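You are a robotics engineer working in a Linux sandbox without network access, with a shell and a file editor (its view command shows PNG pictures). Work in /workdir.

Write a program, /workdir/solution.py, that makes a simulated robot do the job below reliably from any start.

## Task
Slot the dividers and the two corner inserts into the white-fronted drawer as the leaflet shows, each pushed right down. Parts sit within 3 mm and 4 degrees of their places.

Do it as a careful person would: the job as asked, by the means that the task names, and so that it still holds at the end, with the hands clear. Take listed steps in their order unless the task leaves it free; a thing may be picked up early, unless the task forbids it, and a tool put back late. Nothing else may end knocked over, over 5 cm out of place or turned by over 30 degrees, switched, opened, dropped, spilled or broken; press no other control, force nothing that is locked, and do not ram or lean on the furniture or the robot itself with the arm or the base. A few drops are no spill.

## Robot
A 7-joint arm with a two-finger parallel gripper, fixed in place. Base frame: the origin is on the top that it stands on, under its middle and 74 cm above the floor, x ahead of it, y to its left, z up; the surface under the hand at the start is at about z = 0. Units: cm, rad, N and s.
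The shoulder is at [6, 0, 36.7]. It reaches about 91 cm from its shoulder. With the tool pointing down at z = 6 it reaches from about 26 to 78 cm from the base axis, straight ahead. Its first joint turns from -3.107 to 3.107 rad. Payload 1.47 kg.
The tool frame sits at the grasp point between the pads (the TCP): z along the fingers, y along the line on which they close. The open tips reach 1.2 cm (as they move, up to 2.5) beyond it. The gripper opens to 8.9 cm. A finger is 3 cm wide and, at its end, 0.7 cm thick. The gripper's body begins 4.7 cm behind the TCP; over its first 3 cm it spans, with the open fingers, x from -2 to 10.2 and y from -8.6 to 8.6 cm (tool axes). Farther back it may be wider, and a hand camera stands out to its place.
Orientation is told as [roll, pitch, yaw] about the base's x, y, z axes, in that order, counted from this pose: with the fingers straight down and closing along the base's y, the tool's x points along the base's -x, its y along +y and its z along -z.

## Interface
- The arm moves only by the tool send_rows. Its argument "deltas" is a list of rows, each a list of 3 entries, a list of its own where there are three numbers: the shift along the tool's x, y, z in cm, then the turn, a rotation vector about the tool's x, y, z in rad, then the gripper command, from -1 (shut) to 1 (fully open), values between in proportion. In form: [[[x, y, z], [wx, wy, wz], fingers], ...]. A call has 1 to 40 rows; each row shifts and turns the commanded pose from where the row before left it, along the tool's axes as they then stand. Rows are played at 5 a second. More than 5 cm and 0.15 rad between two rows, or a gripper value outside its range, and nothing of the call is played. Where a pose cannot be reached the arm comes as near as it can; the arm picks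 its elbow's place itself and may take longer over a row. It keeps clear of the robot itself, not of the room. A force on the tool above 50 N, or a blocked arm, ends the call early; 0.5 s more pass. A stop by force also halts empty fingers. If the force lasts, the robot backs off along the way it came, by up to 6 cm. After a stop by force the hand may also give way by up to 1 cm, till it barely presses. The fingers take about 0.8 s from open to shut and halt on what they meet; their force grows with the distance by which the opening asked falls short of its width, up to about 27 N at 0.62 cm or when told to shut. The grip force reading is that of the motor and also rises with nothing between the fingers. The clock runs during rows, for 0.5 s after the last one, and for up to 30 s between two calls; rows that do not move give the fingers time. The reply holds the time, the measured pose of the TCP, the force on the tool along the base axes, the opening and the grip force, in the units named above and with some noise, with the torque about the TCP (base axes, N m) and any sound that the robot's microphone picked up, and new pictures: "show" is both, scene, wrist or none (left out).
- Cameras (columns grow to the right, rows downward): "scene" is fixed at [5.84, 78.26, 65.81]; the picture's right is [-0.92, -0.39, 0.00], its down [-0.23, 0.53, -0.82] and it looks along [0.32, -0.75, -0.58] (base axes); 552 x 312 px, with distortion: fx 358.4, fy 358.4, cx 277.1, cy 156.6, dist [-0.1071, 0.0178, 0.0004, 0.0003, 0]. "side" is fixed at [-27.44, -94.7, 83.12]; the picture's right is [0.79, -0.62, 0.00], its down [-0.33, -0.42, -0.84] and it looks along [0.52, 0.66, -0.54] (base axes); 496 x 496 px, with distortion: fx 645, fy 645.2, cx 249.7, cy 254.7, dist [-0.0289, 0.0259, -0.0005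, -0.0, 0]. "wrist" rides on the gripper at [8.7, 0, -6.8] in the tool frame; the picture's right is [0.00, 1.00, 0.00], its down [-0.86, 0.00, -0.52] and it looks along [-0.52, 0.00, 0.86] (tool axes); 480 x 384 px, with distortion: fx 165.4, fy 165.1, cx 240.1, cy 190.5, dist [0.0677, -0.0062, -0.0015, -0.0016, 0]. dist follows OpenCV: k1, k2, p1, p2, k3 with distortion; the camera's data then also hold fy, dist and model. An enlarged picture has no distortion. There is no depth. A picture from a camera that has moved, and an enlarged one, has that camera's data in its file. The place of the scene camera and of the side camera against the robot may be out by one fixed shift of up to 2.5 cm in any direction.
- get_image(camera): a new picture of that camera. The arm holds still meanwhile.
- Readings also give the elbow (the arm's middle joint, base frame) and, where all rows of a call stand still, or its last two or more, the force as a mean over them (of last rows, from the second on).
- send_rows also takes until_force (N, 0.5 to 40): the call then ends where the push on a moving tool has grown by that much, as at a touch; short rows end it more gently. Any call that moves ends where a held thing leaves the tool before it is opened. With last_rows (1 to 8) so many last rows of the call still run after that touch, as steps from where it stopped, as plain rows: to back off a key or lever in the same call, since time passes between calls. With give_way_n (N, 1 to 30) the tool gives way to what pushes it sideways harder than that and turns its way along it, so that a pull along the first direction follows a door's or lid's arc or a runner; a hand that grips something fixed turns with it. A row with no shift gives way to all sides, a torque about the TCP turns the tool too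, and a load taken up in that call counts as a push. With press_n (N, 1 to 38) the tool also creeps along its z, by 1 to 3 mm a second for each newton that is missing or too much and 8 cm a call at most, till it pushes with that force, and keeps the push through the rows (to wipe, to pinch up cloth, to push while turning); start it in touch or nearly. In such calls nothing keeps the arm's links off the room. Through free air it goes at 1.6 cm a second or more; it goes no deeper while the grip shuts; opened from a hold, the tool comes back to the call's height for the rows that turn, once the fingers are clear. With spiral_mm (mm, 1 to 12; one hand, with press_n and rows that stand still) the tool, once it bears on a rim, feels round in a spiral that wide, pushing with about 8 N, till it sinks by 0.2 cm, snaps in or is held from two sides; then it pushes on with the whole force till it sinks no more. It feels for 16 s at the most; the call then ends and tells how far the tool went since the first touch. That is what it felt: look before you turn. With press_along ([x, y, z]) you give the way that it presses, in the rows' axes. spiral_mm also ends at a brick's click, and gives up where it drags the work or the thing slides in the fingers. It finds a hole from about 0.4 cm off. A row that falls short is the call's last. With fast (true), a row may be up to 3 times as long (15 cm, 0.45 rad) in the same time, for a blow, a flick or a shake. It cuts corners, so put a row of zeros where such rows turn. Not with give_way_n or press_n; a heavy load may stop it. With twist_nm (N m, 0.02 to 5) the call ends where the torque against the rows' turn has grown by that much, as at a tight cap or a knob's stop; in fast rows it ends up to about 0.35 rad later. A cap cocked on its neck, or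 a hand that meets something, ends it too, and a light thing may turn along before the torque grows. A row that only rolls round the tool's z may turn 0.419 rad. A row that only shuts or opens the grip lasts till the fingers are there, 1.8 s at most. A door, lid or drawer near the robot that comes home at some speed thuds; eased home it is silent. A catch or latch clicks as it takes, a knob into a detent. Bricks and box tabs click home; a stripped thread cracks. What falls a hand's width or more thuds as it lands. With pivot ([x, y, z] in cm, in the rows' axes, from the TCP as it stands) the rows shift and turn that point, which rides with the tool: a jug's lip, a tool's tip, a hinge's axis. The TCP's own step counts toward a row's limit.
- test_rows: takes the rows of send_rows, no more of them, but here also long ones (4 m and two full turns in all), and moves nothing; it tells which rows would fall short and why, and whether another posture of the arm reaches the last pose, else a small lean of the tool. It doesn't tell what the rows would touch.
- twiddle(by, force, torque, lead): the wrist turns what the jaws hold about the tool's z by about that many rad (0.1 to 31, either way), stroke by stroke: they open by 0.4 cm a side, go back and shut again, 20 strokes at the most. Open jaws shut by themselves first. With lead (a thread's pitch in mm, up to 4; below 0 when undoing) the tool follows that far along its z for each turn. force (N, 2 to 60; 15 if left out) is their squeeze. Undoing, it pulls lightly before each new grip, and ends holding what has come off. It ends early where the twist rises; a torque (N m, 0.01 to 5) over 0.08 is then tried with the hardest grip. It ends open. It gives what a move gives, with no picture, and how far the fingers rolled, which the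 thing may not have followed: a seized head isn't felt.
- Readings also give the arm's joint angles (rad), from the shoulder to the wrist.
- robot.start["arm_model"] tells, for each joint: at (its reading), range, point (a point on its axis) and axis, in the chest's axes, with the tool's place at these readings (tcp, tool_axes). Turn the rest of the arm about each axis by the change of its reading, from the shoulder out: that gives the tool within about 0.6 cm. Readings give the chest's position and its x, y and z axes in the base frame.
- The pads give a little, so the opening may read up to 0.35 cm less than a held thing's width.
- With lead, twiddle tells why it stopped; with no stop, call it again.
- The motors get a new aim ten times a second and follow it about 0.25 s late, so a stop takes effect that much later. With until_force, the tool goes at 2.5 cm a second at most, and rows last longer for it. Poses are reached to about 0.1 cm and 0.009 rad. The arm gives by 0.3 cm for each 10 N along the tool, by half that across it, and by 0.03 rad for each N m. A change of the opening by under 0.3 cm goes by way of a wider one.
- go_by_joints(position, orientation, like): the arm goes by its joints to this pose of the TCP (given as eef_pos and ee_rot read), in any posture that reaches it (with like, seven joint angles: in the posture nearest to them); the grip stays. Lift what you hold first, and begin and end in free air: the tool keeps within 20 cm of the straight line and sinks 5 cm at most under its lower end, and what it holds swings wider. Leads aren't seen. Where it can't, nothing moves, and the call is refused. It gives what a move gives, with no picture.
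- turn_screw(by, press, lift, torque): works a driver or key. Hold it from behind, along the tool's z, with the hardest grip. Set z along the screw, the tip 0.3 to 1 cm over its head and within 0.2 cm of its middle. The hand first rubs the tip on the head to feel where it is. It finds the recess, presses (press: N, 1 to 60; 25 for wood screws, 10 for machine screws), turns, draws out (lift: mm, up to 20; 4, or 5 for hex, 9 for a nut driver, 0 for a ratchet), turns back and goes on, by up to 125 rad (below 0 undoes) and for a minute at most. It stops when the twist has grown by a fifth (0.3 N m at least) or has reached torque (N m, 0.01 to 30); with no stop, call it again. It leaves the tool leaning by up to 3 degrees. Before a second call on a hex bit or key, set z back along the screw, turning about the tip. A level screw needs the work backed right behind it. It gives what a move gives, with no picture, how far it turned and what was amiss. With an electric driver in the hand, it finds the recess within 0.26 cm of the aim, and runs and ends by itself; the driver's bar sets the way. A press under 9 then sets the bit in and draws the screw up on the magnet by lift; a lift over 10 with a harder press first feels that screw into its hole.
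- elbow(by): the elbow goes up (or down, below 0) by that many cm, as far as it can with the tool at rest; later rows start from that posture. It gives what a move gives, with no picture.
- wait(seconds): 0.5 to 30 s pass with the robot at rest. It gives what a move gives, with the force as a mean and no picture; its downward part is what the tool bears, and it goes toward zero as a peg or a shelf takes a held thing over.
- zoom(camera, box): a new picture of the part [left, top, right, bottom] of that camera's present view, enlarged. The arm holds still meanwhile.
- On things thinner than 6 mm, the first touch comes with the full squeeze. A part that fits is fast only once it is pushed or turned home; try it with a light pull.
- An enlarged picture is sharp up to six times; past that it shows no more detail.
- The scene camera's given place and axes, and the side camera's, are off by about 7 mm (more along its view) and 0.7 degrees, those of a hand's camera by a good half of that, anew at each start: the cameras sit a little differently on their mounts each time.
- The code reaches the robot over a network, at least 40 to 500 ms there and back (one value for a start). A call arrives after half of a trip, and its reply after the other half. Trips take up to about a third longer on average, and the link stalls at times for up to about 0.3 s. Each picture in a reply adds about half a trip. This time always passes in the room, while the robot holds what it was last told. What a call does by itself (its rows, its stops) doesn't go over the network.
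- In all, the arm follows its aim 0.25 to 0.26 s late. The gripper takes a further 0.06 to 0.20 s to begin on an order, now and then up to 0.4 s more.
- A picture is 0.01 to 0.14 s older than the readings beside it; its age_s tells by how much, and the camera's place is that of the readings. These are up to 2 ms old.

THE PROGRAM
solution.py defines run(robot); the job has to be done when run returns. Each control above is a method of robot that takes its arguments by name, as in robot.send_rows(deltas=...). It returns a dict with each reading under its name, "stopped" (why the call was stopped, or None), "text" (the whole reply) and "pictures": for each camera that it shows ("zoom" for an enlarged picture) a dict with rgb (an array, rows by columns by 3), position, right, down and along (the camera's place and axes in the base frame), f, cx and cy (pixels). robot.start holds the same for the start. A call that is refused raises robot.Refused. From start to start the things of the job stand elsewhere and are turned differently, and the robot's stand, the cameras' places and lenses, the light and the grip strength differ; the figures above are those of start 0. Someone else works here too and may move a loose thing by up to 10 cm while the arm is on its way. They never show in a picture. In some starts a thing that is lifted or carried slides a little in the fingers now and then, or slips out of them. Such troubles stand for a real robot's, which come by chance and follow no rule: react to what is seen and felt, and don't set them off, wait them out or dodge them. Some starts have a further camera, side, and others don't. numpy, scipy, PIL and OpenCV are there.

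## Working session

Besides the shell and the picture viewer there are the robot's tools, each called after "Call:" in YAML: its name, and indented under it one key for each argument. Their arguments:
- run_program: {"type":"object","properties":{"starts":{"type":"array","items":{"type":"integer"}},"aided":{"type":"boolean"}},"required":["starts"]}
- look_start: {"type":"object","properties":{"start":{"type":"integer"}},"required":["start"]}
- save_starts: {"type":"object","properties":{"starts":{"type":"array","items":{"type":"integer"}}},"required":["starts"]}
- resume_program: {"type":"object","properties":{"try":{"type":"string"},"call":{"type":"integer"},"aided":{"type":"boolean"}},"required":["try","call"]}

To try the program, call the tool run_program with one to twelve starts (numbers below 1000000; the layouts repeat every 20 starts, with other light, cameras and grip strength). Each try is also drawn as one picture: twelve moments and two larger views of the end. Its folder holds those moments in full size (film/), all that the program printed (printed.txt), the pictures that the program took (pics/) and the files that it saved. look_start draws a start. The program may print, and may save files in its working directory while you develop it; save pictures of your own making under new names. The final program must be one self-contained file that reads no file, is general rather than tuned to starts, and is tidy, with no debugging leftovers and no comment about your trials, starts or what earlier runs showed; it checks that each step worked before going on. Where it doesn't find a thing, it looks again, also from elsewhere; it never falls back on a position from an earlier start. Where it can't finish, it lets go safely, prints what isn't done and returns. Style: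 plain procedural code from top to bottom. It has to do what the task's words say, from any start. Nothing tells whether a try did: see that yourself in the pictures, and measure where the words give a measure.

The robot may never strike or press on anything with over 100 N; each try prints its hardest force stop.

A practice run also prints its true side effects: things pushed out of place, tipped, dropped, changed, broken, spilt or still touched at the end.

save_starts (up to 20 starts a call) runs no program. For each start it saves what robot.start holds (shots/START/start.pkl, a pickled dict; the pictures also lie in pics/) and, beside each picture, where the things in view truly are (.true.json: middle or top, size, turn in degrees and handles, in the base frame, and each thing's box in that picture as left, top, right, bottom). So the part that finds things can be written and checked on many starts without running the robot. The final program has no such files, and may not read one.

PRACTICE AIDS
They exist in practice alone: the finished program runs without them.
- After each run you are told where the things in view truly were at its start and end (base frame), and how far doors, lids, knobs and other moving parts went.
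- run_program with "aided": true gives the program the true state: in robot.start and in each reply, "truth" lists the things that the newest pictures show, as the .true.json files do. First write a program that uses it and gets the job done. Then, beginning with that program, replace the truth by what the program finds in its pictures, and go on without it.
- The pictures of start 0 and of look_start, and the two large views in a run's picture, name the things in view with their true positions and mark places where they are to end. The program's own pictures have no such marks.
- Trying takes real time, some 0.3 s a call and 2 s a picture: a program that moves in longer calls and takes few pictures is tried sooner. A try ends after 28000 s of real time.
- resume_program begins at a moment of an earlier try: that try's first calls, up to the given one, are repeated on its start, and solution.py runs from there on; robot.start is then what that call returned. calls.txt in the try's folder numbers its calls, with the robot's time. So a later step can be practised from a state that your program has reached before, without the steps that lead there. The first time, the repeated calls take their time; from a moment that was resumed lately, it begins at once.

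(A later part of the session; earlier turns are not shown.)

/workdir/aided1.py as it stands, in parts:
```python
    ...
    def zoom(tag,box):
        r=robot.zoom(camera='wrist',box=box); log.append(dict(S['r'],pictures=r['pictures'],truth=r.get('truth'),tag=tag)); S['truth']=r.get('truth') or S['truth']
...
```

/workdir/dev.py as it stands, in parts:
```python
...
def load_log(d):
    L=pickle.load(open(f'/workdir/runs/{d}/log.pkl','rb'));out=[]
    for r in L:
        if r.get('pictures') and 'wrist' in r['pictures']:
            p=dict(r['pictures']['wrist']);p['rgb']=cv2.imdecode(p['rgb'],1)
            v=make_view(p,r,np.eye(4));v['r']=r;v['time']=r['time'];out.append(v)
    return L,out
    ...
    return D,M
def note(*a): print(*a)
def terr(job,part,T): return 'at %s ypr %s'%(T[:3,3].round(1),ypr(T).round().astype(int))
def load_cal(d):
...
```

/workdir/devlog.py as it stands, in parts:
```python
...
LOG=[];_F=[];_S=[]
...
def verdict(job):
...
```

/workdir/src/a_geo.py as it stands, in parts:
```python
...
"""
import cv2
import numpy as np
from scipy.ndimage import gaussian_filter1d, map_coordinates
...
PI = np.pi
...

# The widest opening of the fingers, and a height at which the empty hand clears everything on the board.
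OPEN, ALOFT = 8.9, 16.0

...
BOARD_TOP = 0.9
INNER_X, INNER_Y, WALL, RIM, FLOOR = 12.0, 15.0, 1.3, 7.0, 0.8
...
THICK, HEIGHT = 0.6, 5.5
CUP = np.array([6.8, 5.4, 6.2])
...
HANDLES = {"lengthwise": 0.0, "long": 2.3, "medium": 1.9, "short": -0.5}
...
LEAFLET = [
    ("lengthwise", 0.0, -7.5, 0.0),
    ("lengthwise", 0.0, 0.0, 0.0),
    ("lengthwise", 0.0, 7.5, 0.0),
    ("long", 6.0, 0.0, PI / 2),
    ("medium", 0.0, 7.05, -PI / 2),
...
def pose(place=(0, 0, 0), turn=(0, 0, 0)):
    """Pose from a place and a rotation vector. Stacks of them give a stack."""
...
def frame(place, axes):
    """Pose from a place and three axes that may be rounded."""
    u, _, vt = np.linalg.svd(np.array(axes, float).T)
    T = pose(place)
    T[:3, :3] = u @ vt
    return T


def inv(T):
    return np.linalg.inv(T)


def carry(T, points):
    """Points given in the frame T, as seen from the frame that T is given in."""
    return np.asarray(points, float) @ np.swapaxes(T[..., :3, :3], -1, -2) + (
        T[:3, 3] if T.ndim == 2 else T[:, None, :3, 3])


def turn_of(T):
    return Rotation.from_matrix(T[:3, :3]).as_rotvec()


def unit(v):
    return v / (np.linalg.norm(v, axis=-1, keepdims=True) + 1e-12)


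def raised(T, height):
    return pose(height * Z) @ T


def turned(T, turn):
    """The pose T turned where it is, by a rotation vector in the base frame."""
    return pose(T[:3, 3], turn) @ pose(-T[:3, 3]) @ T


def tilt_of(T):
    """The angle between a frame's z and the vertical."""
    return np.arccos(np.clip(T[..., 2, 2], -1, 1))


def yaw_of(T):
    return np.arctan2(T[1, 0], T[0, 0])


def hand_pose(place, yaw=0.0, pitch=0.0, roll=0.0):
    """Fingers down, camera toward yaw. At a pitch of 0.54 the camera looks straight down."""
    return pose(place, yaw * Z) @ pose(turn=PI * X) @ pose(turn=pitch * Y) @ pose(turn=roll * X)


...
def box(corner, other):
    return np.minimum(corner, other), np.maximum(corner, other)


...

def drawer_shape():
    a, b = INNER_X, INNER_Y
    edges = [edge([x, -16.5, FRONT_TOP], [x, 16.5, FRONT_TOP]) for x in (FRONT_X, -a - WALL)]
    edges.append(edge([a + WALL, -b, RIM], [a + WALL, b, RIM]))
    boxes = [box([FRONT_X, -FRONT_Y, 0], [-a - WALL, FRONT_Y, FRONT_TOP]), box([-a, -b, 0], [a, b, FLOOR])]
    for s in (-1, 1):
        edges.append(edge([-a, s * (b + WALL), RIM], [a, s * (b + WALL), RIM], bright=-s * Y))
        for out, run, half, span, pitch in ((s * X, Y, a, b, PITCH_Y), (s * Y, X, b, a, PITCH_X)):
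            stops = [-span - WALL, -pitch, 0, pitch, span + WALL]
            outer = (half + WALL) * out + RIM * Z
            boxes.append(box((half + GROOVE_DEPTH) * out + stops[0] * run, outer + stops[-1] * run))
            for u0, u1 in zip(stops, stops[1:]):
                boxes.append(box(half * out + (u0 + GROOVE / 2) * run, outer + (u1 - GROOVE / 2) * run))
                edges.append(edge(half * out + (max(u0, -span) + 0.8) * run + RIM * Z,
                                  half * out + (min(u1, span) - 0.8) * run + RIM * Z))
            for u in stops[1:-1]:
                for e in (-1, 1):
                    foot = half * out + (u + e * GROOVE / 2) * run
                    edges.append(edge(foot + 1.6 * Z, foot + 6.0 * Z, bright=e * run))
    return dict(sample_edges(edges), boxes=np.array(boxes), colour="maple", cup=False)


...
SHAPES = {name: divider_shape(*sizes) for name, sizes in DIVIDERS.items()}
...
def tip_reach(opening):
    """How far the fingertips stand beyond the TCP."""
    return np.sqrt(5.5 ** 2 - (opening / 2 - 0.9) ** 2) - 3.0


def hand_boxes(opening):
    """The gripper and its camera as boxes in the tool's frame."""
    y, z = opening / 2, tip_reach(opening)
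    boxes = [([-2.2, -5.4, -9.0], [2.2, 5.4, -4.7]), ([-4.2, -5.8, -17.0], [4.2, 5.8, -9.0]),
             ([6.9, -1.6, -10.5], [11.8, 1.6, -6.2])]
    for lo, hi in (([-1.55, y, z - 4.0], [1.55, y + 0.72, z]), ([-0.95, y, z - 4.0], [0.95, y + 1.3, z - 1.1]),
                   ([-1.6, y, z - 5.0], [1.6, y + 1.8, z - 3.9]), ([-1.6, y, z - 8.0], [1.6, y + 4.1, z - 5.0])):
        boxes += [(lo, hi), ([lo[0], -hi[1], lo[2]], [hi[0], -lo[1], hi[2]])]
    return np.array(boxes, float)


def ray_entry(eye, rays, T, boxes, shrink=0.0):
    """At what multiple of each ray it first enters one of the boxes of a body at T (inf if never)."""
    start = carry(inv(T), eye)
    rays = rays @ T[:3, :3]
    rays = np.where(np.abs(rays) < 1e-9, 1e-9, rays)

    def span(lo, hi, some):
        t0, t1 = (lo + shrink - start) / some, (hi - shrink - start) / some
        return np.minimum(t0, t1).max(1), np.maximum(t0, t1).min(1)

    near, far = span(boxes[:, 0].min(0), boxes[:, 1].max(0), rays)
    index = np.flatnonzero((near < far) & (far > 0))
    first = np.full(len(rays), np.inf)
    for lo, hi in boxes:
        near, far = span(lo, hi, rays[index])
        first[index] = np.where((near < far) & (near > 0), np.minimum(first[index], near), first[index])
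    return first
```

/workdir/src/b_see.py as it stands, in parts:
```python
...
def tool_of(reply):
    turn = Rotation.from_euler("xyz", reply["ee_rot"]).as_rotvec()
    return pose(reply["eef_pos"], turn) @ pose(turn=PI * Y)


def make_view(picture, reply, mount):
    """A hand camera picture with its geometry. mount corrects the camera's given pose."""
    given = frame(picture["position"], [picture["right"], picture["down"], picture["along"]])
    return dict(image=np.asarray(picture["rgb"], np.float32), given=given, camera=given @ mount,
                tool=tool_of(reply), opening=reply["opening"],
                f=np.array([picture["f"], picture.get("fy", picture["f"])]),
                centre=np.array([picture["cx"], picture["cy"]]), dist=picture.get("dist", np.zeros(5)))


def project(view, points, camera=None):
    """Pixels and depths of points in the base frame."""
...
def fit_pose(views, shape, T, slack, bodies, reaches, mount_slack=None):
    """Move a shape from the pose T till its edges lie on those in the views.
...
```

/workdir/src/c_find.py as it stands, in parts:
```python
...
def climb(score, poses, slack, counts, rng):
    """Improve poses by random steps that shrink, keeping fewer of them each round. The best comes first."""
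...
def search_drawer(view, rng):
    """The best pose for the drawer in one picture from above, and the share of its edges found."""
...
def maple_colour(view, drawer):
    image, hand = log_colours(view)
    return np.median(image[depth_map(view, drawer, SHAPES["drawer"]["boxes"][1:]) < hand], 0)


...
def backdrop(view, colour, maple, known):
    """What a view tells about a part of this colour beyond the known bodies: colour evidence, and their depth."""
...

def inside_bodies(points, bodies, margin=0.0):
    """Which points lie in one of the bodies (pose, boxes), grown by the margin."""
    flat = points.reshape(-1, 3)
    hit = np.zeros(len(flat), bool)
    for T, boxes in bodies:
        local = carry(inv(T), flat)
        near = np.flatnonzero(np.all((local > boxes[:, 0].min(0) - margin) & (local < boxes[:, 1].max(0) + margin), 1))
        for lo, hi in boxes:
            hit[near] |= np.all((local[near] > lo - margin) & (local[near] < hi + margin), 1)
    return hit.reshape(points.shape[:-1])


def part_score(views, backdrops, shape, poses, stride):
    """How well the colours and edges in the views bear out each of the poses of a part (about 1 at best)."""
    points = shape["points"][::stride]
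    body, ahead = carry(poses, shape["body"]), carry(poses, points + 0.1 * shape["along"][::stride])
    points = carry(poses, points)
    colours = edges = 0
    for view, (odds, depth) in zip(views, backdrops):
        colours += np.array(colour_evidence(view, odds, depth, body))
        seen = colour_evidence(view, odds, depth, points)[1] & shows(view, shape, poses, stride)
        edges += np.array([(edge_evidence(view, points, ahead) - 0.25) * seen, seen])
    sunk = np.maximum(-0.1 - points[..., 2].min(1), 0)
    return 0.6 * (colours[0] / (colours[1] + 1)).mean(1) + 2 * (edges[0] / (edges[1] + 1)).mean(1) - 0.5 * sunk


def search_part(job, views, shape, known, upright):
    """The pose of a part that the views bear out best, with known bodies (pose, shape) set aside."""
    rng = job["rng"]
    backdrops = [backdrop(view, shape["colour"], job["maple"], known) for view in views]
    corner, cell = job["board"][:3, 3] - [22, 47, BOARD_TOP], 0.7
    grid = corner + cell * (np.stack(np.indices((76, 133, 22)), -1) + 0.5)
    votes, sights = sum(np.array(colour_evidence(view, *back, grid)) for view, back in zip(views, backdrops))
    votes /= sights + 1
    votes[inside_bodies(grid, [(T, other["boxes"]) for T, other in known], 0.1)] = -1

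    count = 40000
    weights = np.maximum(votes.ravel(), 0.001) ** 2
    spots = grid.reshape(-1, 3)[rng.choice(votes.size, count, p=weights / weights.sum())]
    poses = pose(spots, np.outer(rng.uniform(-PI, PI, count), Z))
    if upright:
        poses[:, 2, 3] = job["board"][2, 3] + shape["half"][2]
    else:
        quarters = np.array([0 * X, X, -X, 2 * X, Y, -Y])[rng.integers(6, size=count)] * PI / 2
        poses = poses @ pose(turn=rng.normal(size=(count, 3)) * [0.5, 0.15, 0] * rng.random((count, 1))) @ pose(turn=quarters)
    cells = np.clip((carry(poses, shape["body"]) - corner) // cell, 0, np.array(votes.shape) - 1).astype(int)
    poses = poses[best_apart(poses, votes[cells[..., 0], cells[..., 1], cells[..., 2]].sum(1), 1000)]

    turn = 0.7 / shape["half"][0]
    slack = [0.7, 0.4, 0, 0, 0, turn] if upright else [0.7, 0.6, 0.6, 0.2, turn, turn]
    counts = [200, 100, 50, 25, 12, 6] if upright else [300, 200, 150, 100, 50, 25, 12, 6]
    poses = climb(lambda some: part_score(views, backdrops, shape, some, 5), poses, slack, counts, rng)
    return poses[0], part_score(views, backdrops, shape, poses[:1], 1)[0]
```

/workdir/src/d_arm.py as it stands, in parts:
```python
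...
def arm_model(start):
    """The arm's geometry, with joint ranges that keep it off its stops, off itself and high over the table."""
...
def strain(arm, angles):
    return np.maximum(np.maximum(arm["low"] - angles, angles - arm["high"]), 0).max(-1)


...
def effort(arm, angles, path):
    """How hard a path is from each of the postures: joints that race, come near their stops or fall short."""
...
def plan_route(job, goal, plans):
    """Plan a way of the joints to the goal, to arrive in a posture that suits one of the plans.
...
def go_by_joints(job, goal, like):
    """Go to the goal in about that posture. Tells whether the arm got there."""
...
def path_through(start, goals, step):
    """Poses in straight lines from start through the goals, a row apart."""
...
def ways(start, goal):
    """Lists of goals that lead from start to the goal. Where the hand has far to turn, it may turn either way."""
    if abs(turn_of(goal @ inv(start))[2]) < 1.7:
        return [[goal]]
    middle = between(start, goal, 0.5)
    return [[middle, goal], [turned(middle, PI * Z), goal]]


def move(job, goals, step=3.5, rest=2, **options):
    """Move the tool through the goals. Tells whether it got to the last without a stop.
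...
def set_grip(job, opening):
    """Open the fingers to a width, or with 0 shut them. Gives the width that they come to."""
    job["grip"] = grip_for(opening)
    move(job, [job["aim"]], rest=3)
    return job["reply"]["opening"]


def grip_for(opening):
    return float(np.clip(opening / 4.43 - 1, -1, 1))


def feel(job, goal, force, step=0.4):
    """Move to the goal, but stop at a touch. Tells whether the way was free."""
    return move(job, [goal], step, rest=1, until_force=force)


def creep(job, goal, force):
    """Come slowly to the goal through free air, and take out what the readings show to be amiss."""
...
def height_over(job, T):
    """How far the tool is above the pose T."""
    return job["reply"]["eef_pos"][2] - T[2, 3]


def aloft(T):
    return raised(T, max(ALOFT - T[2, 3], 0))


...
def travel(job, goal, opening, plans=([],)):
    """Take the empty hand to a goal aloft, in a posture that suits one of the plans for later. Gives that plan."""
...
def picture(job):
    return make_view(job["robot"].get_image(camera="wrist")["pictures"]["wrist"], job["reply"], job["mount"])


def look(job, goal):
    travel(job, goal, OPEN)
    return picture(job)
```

View /workdir/v/a.png

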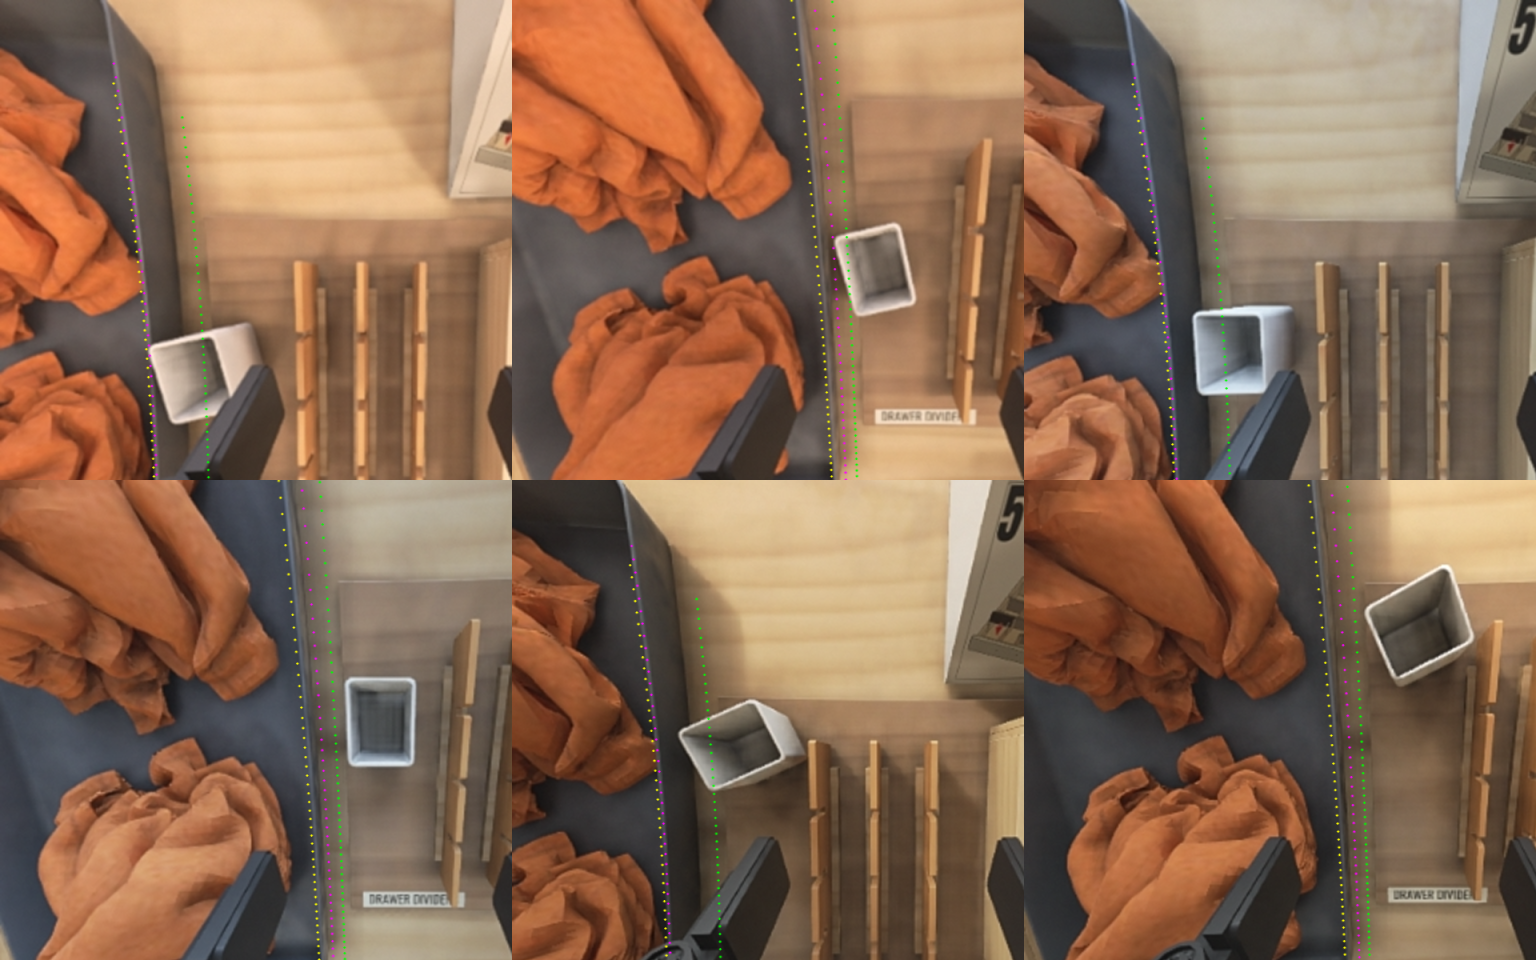

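```bash
cd /workdir && mkdir -p old && cp -r src old/src015 && python3 - <<'E'
import re
def sub(f,a,b,n=1):
    s=open(f).read();assert s.count(a)>=1,(f,a);open(f,'w').write(s.replace(a,b,n))
f='src/a_geo.py'
sub(f,'''    return pose(place, yaw * Z) @ pose(turn=PI * X) @ pose(turn=pitch * Y) @ pose(turn=roll * X)
''','''    yaw, pitch, roll = (np.multiply.outer(angle, axis) for angle, axis in ((yaw, Z), (pitch, Y), (roll, X)))
    return pose(place, yaw) @ pose(turn=PI * X) @ pose(turn=pitch) @ pose(turn=roll)


def backed(tool, distance):
    """The tool's pose drawn back along its fingers."""
    return tool @ pose(-distance * Z)
''')
sub(f,'''    """The gripper and its camera as boxes in the tool's frame."""
    y, z = opening / 2, tip_reach(opening)
    boxes = [([-2.2, -5.4, -9.0], [2.2, 5.4, -4.7]), ([-4.2, -5.8, -17.0], [4.2, 5.8, -9.0]),
             ([6.9, -1.6, -10.5], [11.8, 1.6, -6.2])]
''','''    """The wrist, the gripper, its camera and its fingers as boxes in the tool's frame."""
    y, z = opening / 2, tip_reach(opening)
    boxes = [([-4.2, -5.8, -30.0], [4.2, 5.8, -9.0]), ([-2.2, -5.4, -9.0], [2.2, 5.4, -4.7]),
             ([6.9, -1.6, -10.5], [11.8, 1.6, -6.2])]
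''')
sub(f,'''def drawer_shape():''','''def cover_boxes(boxes, step):
    """Points spread over the faces of boxes."""
    points = []
    for lo, hi in boxes:
        lines = [np.linspace(a, b, 2 + int((b - a) / step)) for a, b in zip(lo, hi)]
        grid = np.stack(np.meshgrid(*lines), -1).reshape(-1, 3)
        points.append(grid[((grid == lo) | (grid == hi)).any(1)])
    return np.vstack(points)


def drawer_shape():''')
sub(f,'''def ray_entry(''','''@lru_cache
def hand_points(opening):
    boxes = hand_boxes(opening)
    return np.vstack([cover_boxes(boxes[:1], 2.0), cover_boxes(boxes[1:3], 1.0), cover_boxes(boxes[3:], 0.75)])


def clearance(points, bodies, far=1.0):
    """About how far each point is from the bodies (pose, boxes), up to far. It is below 0 inside them."""
    flat = points.reshape(-1, 3)
    gap = np.full(len(flat), far)
    for T, boxes in bodies:
        local = carry(inv(T), flat)
        near = np.flatnonzero(np.all((local > boxes[:, 0].min(0) - far) & (local < boxes[:, 1].max(0) + far), 1))
        local = local[near]
        for lo, hi in boxes:
            gap[near] = np.minimum(gap[near], np.maximum(lo - local, local - hi).max(1))
    return gap.reshape(points.shape[:-1])


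def ray_entry(''')
sub(f,'import cv2\n','from functools import lru_cache\nfrom itertools import islice\n\nimport cv2\n')
f='src/b_see.py'
sub(f,'''    return dict(image=np.asarray(picture["rgb"], np.float32), given=given, camera=given @ mount,
''','''    image = np.asarray(picture["rgb"], np.float32)
    return dict(image=image[:len(image) // 2 * 2, :len(image[0]) // 2 * 2], given=given, camera=given @ mount,
''')
f='src/c_find.py'
s=open(f).read()
s=s[:s.index('def inside_bodies')]+s[s.index('def part_score'):]
s=s.replace('votes[inside_bodies(grid, [(T, other["boxes"]) for T, other in known], 0.1)] = -1','votes[clearance(grid, solids(known), 0.2) < 0.1] = -1')
s=s.replace('''    poses = climb(lambda some: part_score(views, backdrops, shape, some, 5), poses, slack, counts, rng)
    return poses[0], part_score(views, backdrops, shape, poses[:1], 1)[0]
''','''    return climb(lambda some: part_score(views, backdrops, shape, some, 5), poses, slack, counts, rng)
''').replace('"""The pose of a part that the views bear out best, with known bodies (pose, shape) set aside."""','"""The few poses of a part that the views bear out best, with known things (pose, shape) set aside."""')
open(f,'w').write(s)
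f='src/d_arm.py'
sub(f,'''    return np.maximum(np.maximum(arm["low"] - angles, angles - arm["high"]), 0).max(-1)
''','''    """How far postures pass the joints' ranges, or lean the upper arm toward the pole on the left."""
    beyond = np.maximum(arm["low"] - angles, angles - arm["high"]).max(-1)
    lean = np.sin(angles[..., 1]) * (np.sin(angles[..., 0]) - 0.3 * np.cos(angles[..., 0]))
    return np.maximum(np.maximum(beyond, 1.5 * (lean - 0.42)), 0)
''')
sub(f,'''def look(job, goal):''','''def closeup(job, view, spot, radius):
    """An enlarged picture of what the hand camera's present view shows around a spot."""
    pixel, depth = project(view, spot)
    size = np.array(view["image"].shape[1::-1])
    half = np.clip(view["f"][0] * radius / depth / size[1], 0.1, 0.4) * size
    corner = np.clip(pixel - half, 0, size - 1 - 2 * half)
    reply = job["robot"].zoom(camera="wrist", box=[int(edge) for edge in (*corner, *(corner + 2 * half))])
    return make_view(reply["pictures"]["zoom"], job["reply"], job["mount"])


def look(job, goal):''')
E
cat > src/e_world.py <<'E'


# ---------------------------------------------------------------- what is where

class Stuck(Exception):
    """The job can't go on."""


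SURVEY = [  # places, yaws, pitches and rolls of the hand in the drawer's frame
    ([-2, -40, 19], 0, 0.3, 0), ([5, -26, 18], 0, 0.45, 0), ([0, -10, 17], 0, 0.15, -0.4), ([3, 0, 18], -PI / 2, 0.5, 0),
    ([3, 0, 18], PI / 2, 0.2, 0), ([0, 10, 17], 0, 0.15, 0.4), ([5, 26, 18], 0, 0.45, 0), ([-2, 40, 19], 0, 0.3, 0)]


def known(job, but=None):
    """The drawer and the parts whose places are known, as (pose, shape)."""
    return [(job["drawer"], SHAPES["drawer"])] + [
        (part["pose"], part["shape"]) for part in job["parts"] if part is not but and part["pose"] is not None]


def solids(things):
    return [(T, shape["boxes"]) for T, shape in things]


def block(T, shape):
    """A thing as a body to keep off, with a cup's hollow filled."""
    return T, np.array([box(-CUP / 2, CUP / 2)]) if shape["cup"] else shape["boxes"]


def racks(job):
    """The rails that the dividers stand between, as bodies."""
    rails = []
    for part in job["parts"]:
        if not part["shape"]["cup"] and part["home"] is not None:
            a, _, h = part["shape"]["half"]
            rails.append((part["home"], np.array([box([-0.8 * a, 0.4 * s, -h], [0.8 * a, 1.2 * s, 1 - h]) for s in (-1, 1)])))
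    return rails


def obstacles(job, but):
    """All that the hand must keep off, other than one part, as bodies."""
    table = job["board"], np.array([box([-17.8, -44, -2], [16.2, 44, 0]), box([-60, -90, -20], [60, 90, -BOARD_TOP])])
    tray = job["board"], np.array([box([-30, 45.8, -1], [30, 80, 5]), box([-30, 50, -1], [30, 80, 14])])
    leaflet = job["board"] @ pose([17.8, 0, -BOARD_TOP], 0.45 * Y), np.array([box([0, -22, 0], [8, 22, 30])])
    stand = np.eye(4), np.array([box([-20, -18, 0], [12, 18, 11]), box([-5, -8, 0], [13, 8, 45])])
    return [block(*thing) for thing in known(job, but)] + racks(job) + [table, tray, leaflet, stand]


def standing(job, shape, place, yaw):
    """The pose of a part that stands on the board at a place."""
    return pose([place[0], place[1], job["board"][2, 3] + shape["half"][2]], yaw * Z)


def seats_of(job, part):
    """The poses that a part may have in the drawer."""
    x, y, yaw = part["seat"]
    turns = [0] if part["kind"] in ("medium", "short") else [0, PI]
    return [job["drawer"] @ pose([x, y, FLOOR + part["shape"]["half"][2]], (yaw + turn) * Z) for turn in turns]


def move_drawer(job, T):
    """Note a new pose of the drawer, which takes the fitted parts along."""
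    for part in job["parts"]:
        if part["fitted"]:
            part["pose"] = T @ inv(job["drawer"]) @ part["pose"]
    job["drawer"] = T


def overview(job, y):
    """Find the drawer in a picture from high above, looking from other places too if need be."""
    for shift in (0, -14, 14, -28):
        view = look(job, hand_pose([38, y + shift, 32], 0, 0.3))
        T, share = search_drawer(view, job["rng"])
        note("overview", T[:3, 3], round(share, 2))
        if share > 0.3:
            return view, pose([T[0, 3], T[1, 3], job["board"][2, 3]], yaw_of(T) * Z)
    raise Stuck("the drawer can't be found")


def survey_views(job):
    return [look(job, job["board"] @ hand_pose(*stop)) for stop in SURVEY]


def survey(job):
    """Look the board over: find the drawer, correct the camera's mount by it, and find the parts."""
    go_by_joints(job, hand_pose([38, 0, 32], 0, 0.3), [0, -0.8, 0, 2.8, 0, 0.9, 0])
    view, job["board"] = overview(job, 0)
    views = [view] + survey_views(job)
    job["drawer"], share = fit_pose(views, SHAPES["drawer"], job["board"], [1, 1, 0.3, 0, 0, 0.05], [],
                                    [12, 8, 5, 3, 2, 1.5], [0.5, 0.5, 0.5, 0.01, 0.01, 0.01])
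    if share < 0.5:
        raise Stuck("the drawer doesn't look as it should")
    job.update(board=job["drawer"], mount=inv(view["given"]) @ view["camera"], maple=maple_colour(view, job["drawer"]))
    note("drawer", job["drawer"][:3, 3], np.degrees(yaw_of(job["drawer"])), round(share, 2))
    for part in job["parts"]:
        T, share = refine(job, views, part, search_part(job, views, part["shape"], known(job), True)[0], True)
        score = evidence(job, views, part, T)
        note("found", part["kind"], round(score, 2), round(share, 2), terr(job, part, T))
        if score > 0.3 and share > 0.45:
            part.update(pose=T, home=T, settled=True)


def refine(job, views, part, T, level):
    """Fit a part to the views from the pose T, if level as standing on the board. Also gives the share of edges found."""
    slack = [0.5, 0.5, 0, 0, 0, 0.05] if level else [0.5, 0.5, 0.5, 0.2, 0.08, 0.08]
    start = standing(job, part["shape"], T[:2, 3], yaw_of(T)) if level else T
    return fit_pose(views, part["shape"], start, slack, solids(known(job, part)) + racks(job), [6, 4, 3, 2])


def evidence(job, views, part, T):
    backdrops = [backdrop(view, part["shape"]["colour"], job["maple"], known(job, part)) for view in views]
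    return part_score(views, backdrops, part["shape"], T[None], 1)[0]


def confirm(job, views, part):
    """Bring the pose of a standing part up to date. Tells whether the last of the views shows it there."""
    T, share = refine(job, views, part, part["pose"], True)
    score = evidence(job, views[-1:], part, T)
    note("  confirm", len(views), round(score, 2), round(share, 2), terr(job, part, T))
    part["settled"] = share > 0.42 and score > (0.2 if part["shape"]["cup"] else -0.35)
    if part["settled"]:
        part["pose"] = T
    return part["settled"]


def lookouts(job, spot):
    """Poses of the hand for looking at a spot from four sides."""
    middle = job["board"][1, 3]
    side = 1 if spot[1] < middle else -1
    for x, y, yaw in ((-4, 9, 0), (-4, -9, 0), (-8, 3, -PI / 2), (8, -3, PI / 2)):
        y = np.clip(spot[1] + side * y, middle - 50, middle + 42)
        x = np.clip(spot[0] + x, max((30 if yaw else 35) - 0.3 * abs(y), 24), 46)
        yield hand_pose([x, y, ALOFT + 1.5], side * yaw, 0.3)


def identify(job, part, views, closeups):
    """The pose that suits a part best, whichever way it lies, with the share of its edges found and its score."""
    shape = part["shape"]

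    def polish(T, level=False):
        T, share = refine(job, closeups, part, refine(job, views, part, T, level)[0], level)
        return T, share, evidence(job, views + closeups, part, T)

    def best(fits):
        return max(fits, key=lambda fit: fit[1] + fit[2])

    fit = best(polish(T) for upright, count in ((True, 2), (False, 4))
               for T in search_part(job, views, shape, known(job, part), upright)[:count])
    turns = Rotation.create_group("O" if shape["cup"] else "D2").as_rotvec()
    fit = best([fit] + [polish(fit[0] @ pose(turn=turn)) for turn in turns])
    if tilt_of(fit[0]) < 0.2 and abs(fit[0][2, 3] - job["board"][2, 3] - shape["half"][2]) < 0.5:
        level = polish(fit[0], True)
        if level[1] > fit[1] - 0.06:
            return level
    return fit


def locate(job, part):
    """Find a part: where it stood, else around where it was last, else anywhere. Gives pictures of it."""
    spot = (job["aim"] if part["pose"] is None else part["pose"])[:3, 3]
    if part["settled"]:
        views = [look(job, next(lookouts(job, spot)))]
        if confirm(job, views, part):
            return views
    part["pose"] = None
    for attempt in range(5):
        if attempt in (2, 4):
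            views = survey_views(job)
            poses = [search_part(job, views, part["shape"], known(job), upright)[0] for upright in (True, False)]
            spot = max(poses, key=lambda T: evidence(job, views, part, T))[:3, 3]
        spot = np.array([spot[0], spot[1], min(spot[2], RIM)])
        views, closeups = [], []
        for tool in lookouts(job, spot):
            views.append(look(job, tool))
            closeups.append(closeup(job, views[-1], spot, min(part["shape"]["half"][0] + 4, 13)))
        T, share, score = identify(job, part, views, closeups)
        note("  search", attempt, round(score, 2), round(share, 2), terr(job, part, T), job["reply"]["time"], case=(job, part, T))
        if share > 0.45 and score > 0.2 and np.linalg.norm(T[:3, 3] - spot) < 4.5:
            part.update(pose=T, settled=tilt_of(T) < 0.001)
            return views
        spot = T[:3, 3]
    raise Stuck(f"the {part['kind']} part can't be found")


def check_drawer(job, view, held):
    """Bring the drawer's pose up to date by a picture from just above it. Tells whether the picture shows it."""
    bodies, slack = solids(known(job)[1:] + [held]), [0.5, 0.5, 0, 0, 0, 0.03]
    T, share = fit_pose([view], SHAPES["drawer"], job["drawer"], slack, bodies, [6, 3, 2, 1.5])
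    if share < 0.4:
        T = search_drawer(view, job["rng"])[0]
        T = pose([T[0, 3], T[1, 3], job["board"][2, 3]], yaw_of(T) * Z)
        T, share = fit_pose([view], SHAPES["drawer"], T, slack, bodies[-1:], [6, 3, 2, 1.5])
    note("  drawer", (T - job["drawer"])[:2, 3], np.degrees(yaw_of(T)).round(2), round(share, 2))
    if share > 0.4:
        move_drawer(job, T)
    return share > 0.4
E
rm src/f_job.py
cat > src/f_plan.py <<'E'


# ---------------------------------------------------------------- planning
# A grasp holds "tool", the tool's pose in the part's frame as the fingers come round it, "held", the part's pose in
# the tool's frame once they have shut, and their "opening" and "width" before and after.

def room(tools, opening, bodies, stride=1):
    """The least gap between the hand and the bodies at each of the tool's poses."""
    return clearance(carry(np.array(tools), hand_points(opening)[::stride]), bodies).min(1)


def hand_fits(tools, opening, bodies, stride=1):
    """At which of the tool's poses the hand keeps off the bodies. Its tips may just touch what is under them."""
    return room(raised(np.array(tools), 0.2), opening, bodies, stride) > 0.17


def hover_over(tool):
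    return aloft(backed(tool, 4.5))


def can_reach(tool, grasp, bodies):
    """Whether the hand has room to come to this pose of the tool, and to open and shut there."""
    way = path_through(tool, [backed(tool, 4.5), hover_over(tool)], 1.0)
    return hand_fits([tool], grasp["width"], bodies).all() and hand_fits(way, grasp["opening"], bodies).all()


def usual_grasps(part):
    """Grasps by which a part can go straight into the drawer."""
    _, b, c = part["shape"]["half"]
    extra, depths = (1.8, (0.3, -0.9)) if part["shape"]["cup"] else (1.2, (0.7,))
    tools = [hand_pose([HANDLES.get(part["kind"], 0), 0, c - depth], yaw) for depth in depths for yaw in (0, PI)]
    return [dict(tool=tool, held=inv(tool), opening=2 * b + extra, width=2 * b) for tool in tools]


def other_grasps(job, shape, T, bodies, count=150):
    """Grasps of a part at the pose T from all sides, the surer ones first."""
    rng, ranked = job["rng"], []
    for side in pose(turn=Rotation.create_group("O").as_rotvec()):
        a, b, c = np.abs(side[:3, :3].T) @ shape["half"]
        up = (T @ side)[2, :3]
        if 2 * b > OPEN - 1.5 or up[2] < -0.15 or abs(up[1]) > (1 if b < 1 else 0.8):
            continue
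        for opening in np.minimum(2 * b + np.array([1.0, 1.8, 2.8]), OPEN):
            x = rng.uniform(-1, 1, count) * max(a - 1.0, 0.5)
            depth = np.exp(rng.uniform(np.log(0.45 if c < 1 else 1.2), np.log(3.0), count))
            pitch = np.arctan2(-up[0], abs(up[2]) + 0.1) * rng.choice([1, 1, 0.5, 0], count)
            pitch = np.clip(pitch + rng.normal(0, 0.45, count) * (rng.random(count) < 0.5), -0.85, 0.85)
            roll = np.clip(-np.arcsin(up[1]) * rng.choice([1, 1, 0.5, 0], count), -0.5, 0.5)
            inner = np.minimum(depth / 2, c)
            places = np.stack([x, 0 * x, c - inner], 1)
            advance = pose(np.outer(depth - inner + b * np.abs(np.sin(roll)) - tip_reach(2 * b), Z))
            tools = side @ hand_pose(places, 0, pitch, roll) @ advance
            shut = tools if c < 1 else side @ hand_pose(places, 0, pitch, 0) @ advance
            play, slant = room(tools, opening, [block(np.eye(4), shape)], 3), PI - tilt_of(T @ tools)
            costs = 0.7 * slant ** 2 + 0.8 * np.abs(roll) + 0.04 * np.abs(x) - 0.6 * np.log(np.minimum(depth, 2.2)) - 0.8 * play
            for k in np.flatnonzero((play > 0.25) & (slant < 1.2)):
                ranked.append((costs[k], dict(tool=tools[k], held=inv(shut[k]), opening=opening, width=2 * b)))
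    for _, grasp in sorted(ranked, key=lambda pair: pair[0]):
        if hand_fits([T @ grasp["tool"]], grasp["width"], bodies, 5)[0]:
            yield grasp


def resting_places(job, part):
    """Lists of poses to set a part down in: first upright, then such that the next grasp can set it upright."""
    shape = part["shape"]
    spots = [carry(job["board"], [x, y, 0]) for x in (-2, 8, -10) for y in (-39, 39)]
    upright = [standing(job, shape, spot, yaw) for spot in spots for yaw in np.arange(4) * PI / 2]
    if shape["cup"]:
        return upright, [raised(T, shape["half"][k] - shape["half"][2]) @ pose(turn=PI / 2 * axis)
                         for T in upright for k, axis in ((1, X), (0, Y))]
    if part["home"] is not None:
        upright = [part["home"], turned(part["home"], PI * Z)]
    on_wall = job["drawer"] @ pose([3.2, INNER_Y + 0.8, RIM + THICK / 2], -PI / 2 * X)
    return upright, [on_wall, on_wall @ pose(turn=PI * Z)]


def can_set_down(shape, grasp, end, bodies):
    tool = end @ inv(grasp["held"])
    return (tilt_of(tool) > PI - 1.0 and clearance(carry(raised(end, 0.2), shape["points"]), bodies).min() > 0.03
            and can_reach(tool, grasp, bodies))


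def carry_plans(shape, grasp, start, end):
    """Lists of the tool's poses that take a part from start up, turn it, and take it across and down to the end."""
    grip, reach = inv(grasp["held"]), shape["half"][0]
    spot = [np.clip(start[0, 3], 15 + reach, 55 - reach), start[1, 3], 0]
    first, second = (pose(spot - T[:3, 3]) @ T for T in (start, end))
    points = np.vstack([shape["points"], carry(grip, hand_points(grasp["width"]))])
    plans = []
    for way in ways(first, second):
        path = np.array(path_through(raised(start, -start[2, 3]), [first, *way, raised(end, -end[2, 3])], 3.0))
        height = max(CARRY_HEIGHT - carry(path, points)[..., 2].min(), start[2, 3] + 1.5)
        plans.append([start @ grip, *(raised(path, height) @ grip), end @ grip])
    return plans


def choose(job, part, pairs):
    """Of pairs of a grasp and a pose to take the part to, the first that the arm can do with ease, with its plans."""
    options = []
    for grasp, end in islice(pairs, 8):
        plans = carry_plans(part["shape"], grasp, part["pose"], end)
        cost = plan_route(job, hover_over(part["pose"] @ grasp["tool"]), plans)[2]
        options.append(dict(grasp, end=end, plans=plans, cost=cost))
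        if cost < 0.5:
            break
    return min((option for option in options if option["cost"] < 3), key=lambda option: option["cost"], default=None)


def insertions(job, part):
    """Pairs of a grasp and a seat for a part that is about upright."""
    T, bodies = part["pose"], obstacles(job, part)
    for grasp in sorted(usual_grasps(part), key=lambda grasp: grasp["tool"][2, 3] + 0.1 * abs(yaw_of(T @ grasp["tool"]))):
        if tilt_of(T) < 0.45 and can_reach(T @ grasp["tool"], grasp, bodies):
            inward = (job["drawer"] - seats_of(job, part)[0])[:3, 3] if part["shape"]["cup"] else X + 0.1 * Y
            yield grasp, max(seats_of(job, part), key=lambda seat: (seat @ grasp["tool"])[:3, 0] @ inward)


def regrasps(job, part, T):
    """Pairs of a grasp of a part at the pose T and a better place for it, the best first."""
    shape, bodies = part["shape"], obstacles(job, part)
    grasps = list(islice(other_grasps(job, shape, T, bodies), 400))
    for ends in resting_places(job, part):
        found = 0
        for grasp in grasps:
            near = [end for end in ends if tilt_of(end @ inv(grasp["held"])) > PI - 1.0]
            if near and can_reach(T @ grasp["tool"], grasp, bodies):
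                near.sort(key=lambda end: np.linalg.norm((end - T)[:3, 3]) + 5 * abs(yaw_of(end @ inv(grasp["held"]))))
                for end in islice((end for end in near if can_set_down(shape, grasp, end, bodies)), 1):
                    found += 1
                    yield grasp, end
            if found == 5:
                break


def plan_shove(job, part):
    """Where to put the shut fingers, and how far to move them, to slide a part to where it can be grasped."""
    shape, T, bodies = part["shape"], part["pose"], obstacles(job, part)
    points = carry(T, shape["points"])
    angles = [yaw + k * PI / 2 for yaw in (yaw_of(job["drawer"]), yaw_of(T)) for k in range(4)]
    for distance in (2.5, 4.5, 7, 10, 13, 16, 19):
        for angle in list(angles):
            way = np.array([np.cos(angle), np.sin(angle), 0])
            path = pose(np.outer(np.arange(0, distance + 0.1, 0.5), way))
            clashes = (clearance(carry(path, points), bodies) < -0.15).sum(1)
            x, y, _ = (inv(job["board"]) @ path[-1] @ T)[:3, 3]
            if clashes.max() > clashes[0] + 4 or abs(x + 0.8) > 16.5 or abs(y) > 42:
                angles.remove(angle)
            elif any(True for _ in regrasps(job, part, path[-1] @ T)):
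                for tool in pushing_poses(job, shape, T, way):
                    stroke = path_through(hover_over(tool), [backed(tool, 4.5), tool, pose((distance + 0.6) * way) @ tool], 1.0)
                    if hand_fits([tool], 0, bodies, 5)[0] and hand_fits(stroke, 0, bodies).all():
                        return tool, (distance + 0.6) * way
                angles.remove(angle)
    raise Stuck(f"the {part['kind']} part lies where the fingers can't get at it")


def pushing_poses(job, shape, T, way, count=600):
    """Poses of the shut hand just behind a part that is to slide along a way, the surer ones first."""
    rng, points = job["rng"], carry(T, shape["points"])
    rear = points[points @ way < (points @ way).min() + 1.0]
    yaw = np.arctan2(way[1], way[0]) + rng.integers(4, size=count) * PI / 2
    pitch, roll = rng.normal(0, 0.3, (2, count)) * (rng.random((2, count)) < 0.5)
    spots, depth = rear[rng.integers(len(rear), size=count)], rng.uniform(0.4, 2.0, count)
    tools = hand_pose(spots - np.outer(depth, Z) + rng.normal(size=(count, 3)) * [0.6, 0.6, 0], yaw, pitch, roll)
    tools = pose(-np.outer(rng.uniform(1.0, 2.6, count), way)) @ backed(tools, tip_reach(0))
    body = [block(T, shape)]
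    before, later = room(tools, 0, body), room(pose(1.2 * way) @ tools, 0, body)
    aside = np.abs((carry(tools, [tip_reach(0) * Z])[:, 0] - T[:3, 3]) @ np.cross(Z, way))
    costs = 0.4 * aside + np.abs(pitch) + np.abs(roll) - 0.5 * depth
    return [tools[k] for k in np.argsort(costs) if before[k] > 0.35 and later[k] < -0.15]
E
cat > src/g_job.py <<'E'


# ---------------------------------------------------------------- taking and placing

def holding(job, grasp):
    return 0.8 * grasp["width"] - 0.25 < job["reply"]["opening"] < grasp["width"] + 0.35


def pick_up(job, part, option, views):
    """Take a part and carry it to over its new place. Tells whether the hand is there with it."""
    path = travel(job, hover_over(part["pose"] @ option["tool"]), OPEN if part["shape"]["cup"] else option["opening"],
                  option["plans"])
    note("  hover", round(option["cost"], 2), job["reply"]["time"], "slant", np.degrees(PI - tilt_of(job["aim"])).round(),
         "grasp", option["tool"][:3, 3], option["width"], option["opening"], "to", option["end"][:3, 3])
    if part["settled"] and not confirm(job, views + [picture(job)], part):
        return False
    tool, part["settled"] = part["pose"] @ option["tool"], False
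    job["grip"] = grip_for(option["opening"])
    if not move(job, [backed(tool, 4.5)], 2, rest=1):
        return False
    feel(job, tool, 4, 0.5)
    miss = (inv(tool) @ tool_of(job["reply"]))[:3, 3]
    if np.linalg.norm(miss) > 0.6:
        note("  BLOCKED", miss)
        move(job, [backed(tool, 4.5)], 2, rest=0)
        return False
    option["held"] = pose(-miss * [1, 0, 1]) @ option["held"]
    set_grip(job, 0)
    if job["reply"]["opening"] > 0.25:
        feel(job, raised(job["aim"], 1.5), 15, 0.5)
    if not holding(job, option):
        note("  EMPTY", job["reply"]["opening"])
        release(job, option["opening"])
        return False
    return haul(job, part, option, [raised(job["aim"], path[1][2, 3] - job["aim"][2, 3]), *path[1:-1]])


def haul(job, part, grasp, path):
    """Carry the held part along a path. Where the arm can't, take it back. Tells whether it got there."""
    start, ahead = job["aim"], path
    for _ in range(2):
        arrived = move(job, ahead, rest=3)
        if arrived or job["reply"]["stopped"] or not holding(job, grasp):
            break
        job["reply"] = job["robot"].elbow(by=10)
        ahead = ahead[np.argmin([np.abs(goal - job["aim"]).sum() for goal in ahead]):]
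    part["pose"] = job["aim"] @ grasp["held"]
    if not holding(job, grasp):
        note("  LOST", job["reply"]["opening"], job["reply"]["eef_pos"], job["reply"]["time"])
        return False
    if not arrived:
        note("  SHORT")
        move(job, path[np.argmin([np.abs(goal - job["aim"]).sum() for goal in path])::-1])
        set_down(job, part, grasp, raised(start, -1.5) @ grasp["held"])
    return arrived


def release(job, opening):
    set_grip(job, opening)
    move(job, [backed(job["aim"], 4.5)], 2, rest=0)


def set_down(job, part, grasp, end):
    """Lower the held part till it rests at about the pose end, and let it go."""
    goal = end @ inv(grasp["held"])
    if creep(job, raised(goal, 1.8), 5):
        feel(job, raised(goal, -1.5), 5, 0.3)
    note("  set down", round(height_over(job, goal), 2), job["reply"]["opening"])
    release(job, grasp["opening"])
    part["pose"] = end


def put_aside(job, part, grasp):
    """Stand the held part on the board again."""
    move(job, [raised(job["aim"], 2)])
    start, bodies = job["aim"] @ grasp["held"], obstacles(job, part)
    ends = [end for end in resting_places(job, part)[0] if can_set_down(part["shape"], grasp, end, bodies)]
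    if not ends:
        raise Stuck(f"there is no room to put the {part['kind']} part down")
    angles = np.array([job["reply"]["joint angles"]])
    end, path = min(((end, plan) for end in ends for plan in carry_plans(part["shape"], grasp, start, end)),
                    key=lambda pair: effort(job["arm"], angles, pair[1])[0] + 0.01 * len(pair[1]))
    if haul(job, part, grasp, path[1:-1]):
        set_down(job, part, grasp, end)


def shove(job, part):
    """Slide a part with the fingertips to where it can be grasped."""
    tool, shift = plan_shove(job, part)
    end = pose(shift) @ tool
    note("  SHOVE", tool[:3, 3], np.degrees(PI - tilt_of(tool)).round(), shift)
    travel(job, hover_over(tool), 0, [[tool, end]])
    if move(job, [backed(tool, 4.5)], 2, rest=1) and feel(job, tool, 3, 0.5):
        feel(job, end, 8, 0.5)
        part["pose"] = pose((job["aim"] - tool)[:3, 3]) @ part["pose"]
        move(job, [pose(-0.4 * unit(shift)) @ job["aim"]], rest=0)
    note("  shoved", (job["aim"] - tool)[:3, 3], job["reply"]["force"])
    move(job, [backed(job["aim"], 4.5)], 2, rest=0)
    part["settled"] = False


def aim_at_seat(job, part, option):
    """With the part held over the drawer, see where both now are. Gives the tool's pose for the part right down."""
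    shape, seat = part["shape"], inv(job["drawer"]) @ option["end"]
    for _ in range(3):
        view = picture(job)
        T, part["pose"] = view["tool"] @ option["held"], None
        if not check_drawer(job, view, (T, shape)):
            return None
        note("  in hand", terr(job, part, T))
        if shape["cup"]:
            T, share = fit_pose([view], shape, T, [0.3, 0, 0.3, 0, 0.05, 0], [], [10, 6, 3, 2])
            if share > 0.4:
                option["held"] = inv(view["tool"]) @ T
        goal = job["drawer"] @ seat @ inv(option["held"])
        if np.linalg.norm((goal - job["aim"])[:2, 3]) < 1.5:
            return goal
        move(job, [raised(goal, height_over(job, goal))], rest=3)
    return None


def lower_in(job, part, grasp, goal):
    """Feed the held part into the drawer, toward the tool's pose goal. Tells whether it went in."""
    mouth = RIM - FLOOR
    lowest = tip_reach(grasp["width"]) + 0.4 - grasp["tool"][2, 3] + CUP[2] / 2 if part["shape"]["cup"] else -0.6
    for shift in (0, 0.25, -0.25, 0.5, -0.5):
        aim = goal @ pose(shift * X)
        creep(job, raised(aim, mouth + 0.4), 2)
        for force in (2.5, 5):
            if not holding(job, grasp) or feel(job, raised(aim, mouth - 1.8), force, 0.2):
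                break
        note("  entry", shift, force, round(mouth - height_over(job, goal), 2), job["reply"]["wrist_torque"])
        if not holding(job, grasp):
            return False
        if height_over(job, goal) < mouth - 1.4:
            break
        move(job, [raised(aim, mouth + 0.8)], 1)
    else:
        return False
    for force in (4, 8):
        if feel(job, raised(goal @ pose(0.5 * shift * X), lowest), force, 0.4) or height_over(job, goal) < max(lowest, 0) + 0.2:
            break
    note("  down", force, round(height_over(job, goal), 2))
    return True


def pressing_pose(job, part, yaw):
    """The tool's pose and opening with the fingertips on a part that is right down in its seat."""
    shape = part["shape"]
    opening = 4.0 if shape["cup"] else 0.0
    place = carry(part["pose"], [HANDLES.get(part["kind"], 0), 0, shape["half"][2] + tip_reach(opening)])
    return hand_pose(place, yaw), opening


def press_home(job, part, yaw):
    """Push a part in its seat right down with the fingertips, and note whether it then is as low as it should be."""
    top, opening = pressing_pose(job, part, yaw)
    set_grip(job, opening)
    move(job, [raised(top, height_over(job, top))], 1, rest=0)
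    for force in (8, 8, 15):
        feel(job, raised(top, -0.6), force, 0.4)
        height = height_over(job, top)
        if height < 0.2:
            break
    move(job, [raised(job["aim"], 5)], 2.5, rest=0)
    note("  pressed", round(height, 2), job["reply"]["time"])
    part.update(fitted=-0.35 < height < 0.2, settled=False)


def insert(job, part, option):
    """Put the part that is held over the drawer into its seat, or else back on the board."""
    goal = aim_at_seat(job, part, option)
    if goal is not None and lower_in(job, part, option, goal):
        set_grip(job, option["width"] + (0.8 if part["shape"]["cup"] else 1.2))
        move(job, [raised(job["aim"], 3 if part["shape"]["cup"] else 4.5)], 2.5, rest=0)
        part["pose"] = goal @ option["held"]
        press_home(job, part, yaw_of(goal))
    elif holding(job, option):
        note("  WON'T GO")
        put_aside(job, part, option)
        if goal is None:
            move_drawer(job, overview(job, job["drawer"][1, 3])[1])


def seat_around(job, part):
    """The seat that a part is already partly in, if any."""
    for seat in seats_of(job, part):
        gap = inv(seat) @ part["pose"]
        if np.linalg.norm(gap[:2, 3]) < 0.8 and gap[2, 3] < RIM - FLOOR - 1 and np.linalg.norm(turn_of(gap)) < 0.2:
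            return seat
    return None


def fit_part(job, part):
    """Look where the part is and take the next step toward its seat, until it is right down in it."""
    pressed = False
    for _ in range(14):
        note(part["kind"], job["reply"]["time"])
        views = locate(job, part)
        seat = None if pressed else seat_around(job, part)
        pressed = seat is not None
        if pressed:
            part["pose"] = seat
            yaw = yaw_of(seat) + PI * (seat[:3, 0] @ ((job["drawer"] - seat)[:3, 3] + X) < 0)
            top, opening = pressing_pose(job, part, yaw)
            travel(job, raised(top, 7), opening, [[top]])
            press_home(job, part, yaw)
        elif option := choose(job, part, insertions(job, part)):
            if pick_up(job, part, option, views):
                insert(job, part, option)
        elif option := choose(job, part, regrasps(job, part, part["pose"])):
            note("  REGRASP")
            if pick_up(job, part, option, views):
                set_down(job, part, option, option["end"])
        else:
            shove(job, part)
        if part["fitted"]:
            return
    raise Stuck(f"the {part['kind']} part won't go in")


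def next_part(job, kind):
    """Of the loose parts of a kind, the one nearest the drawer."""
    loose = [part for part in job["parts"] if part["kind"] == kind and not part["fitted"] and "skip" not in part]
    return min(loose, key=lambda part: np.inf if part["pose"] is None else abs((part["pose"] - job["drawer"])[1, 3]))


def run(robot):
    job = dict(robot=robot, reply=robot.start, aim=tool_of(robot.start), grip=1.0, arm=arm_model(robot.start),
               mount=np.eye(4), board=pose([34, -8, BOARD_TOP]), rng=np.random.default_rng(0), shunned=[],
               parts=[dict(kind=kind, shape=SHAPES[kind], pose=None, home=None, settled=False, fitted=False)
                      for kind, *_ in LEAFLET])
    survey(job)
    for kind, *seat in LEAFLET:
        part = next_part(job, kind)
        part["seat"] = seat
        try:
            fit_part(job, part)
        except Stuck as reason:
            note("STUCK", reason)
            print(reason)
            part["skip"] = True
    for y in (-8, 8):
        look(job, job["drawer"] @ hand_pose([0, y, 18], 0, 0.4))
    verdict(job)
E
python3 - <<'E'
def sub(f,a,b,n=1):
    s=open(f).read();assert s.count(a)>=1,(f,a);open(f,'w').write(s.replace(a,b,n))
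sub('/workdir/src/a_geo.py','''# The widest opening of the fingers, and a height at which the empty hand clears everything on the board.
OPEN, ALOFT = 8.9, 16.0''','''# The widest opening of the fingers, and heights at which the empty hand and a carried part clear all on the board.
OPEN, ALOFT, CARRY_HEIGHT = 8.9, 16.0, 10.8''')
sub('/workdir/devlog.py','''def note(*a):
''','''def note(*a,case=None):
    if case:
        job,part,T=case
        LOG.append(dict(call='case',time=job['reply']['time'],T=T,index=[p is part for p in job['parts']].index(True),drawer=job['drawer'],board=job['board'],maple=job['maple'],mount=job['mount'],parts=[{k:v for k,v in p.items() if k!='shape'} for p in job['parts']]))
''')
sub('/workdir/dev.py',"def note(*a): print(*a)","def note(*a,case=None): print(*a)")
sub('/workdir/dev.py','''        if r.get('pictures') and 'wrist' in r['pictures']:
            p=dict(r['pictures']['wrist']);''','''        if r.get('pictures') and ('wrist' in r['pictures'] or 'zoom' in r['pictures']):
            p=dict(r['pictures'].get('wrist') or r['pictures']['zoom']);''')
E
./mk.sh 0.5
```

```text
1497 solution.py
```

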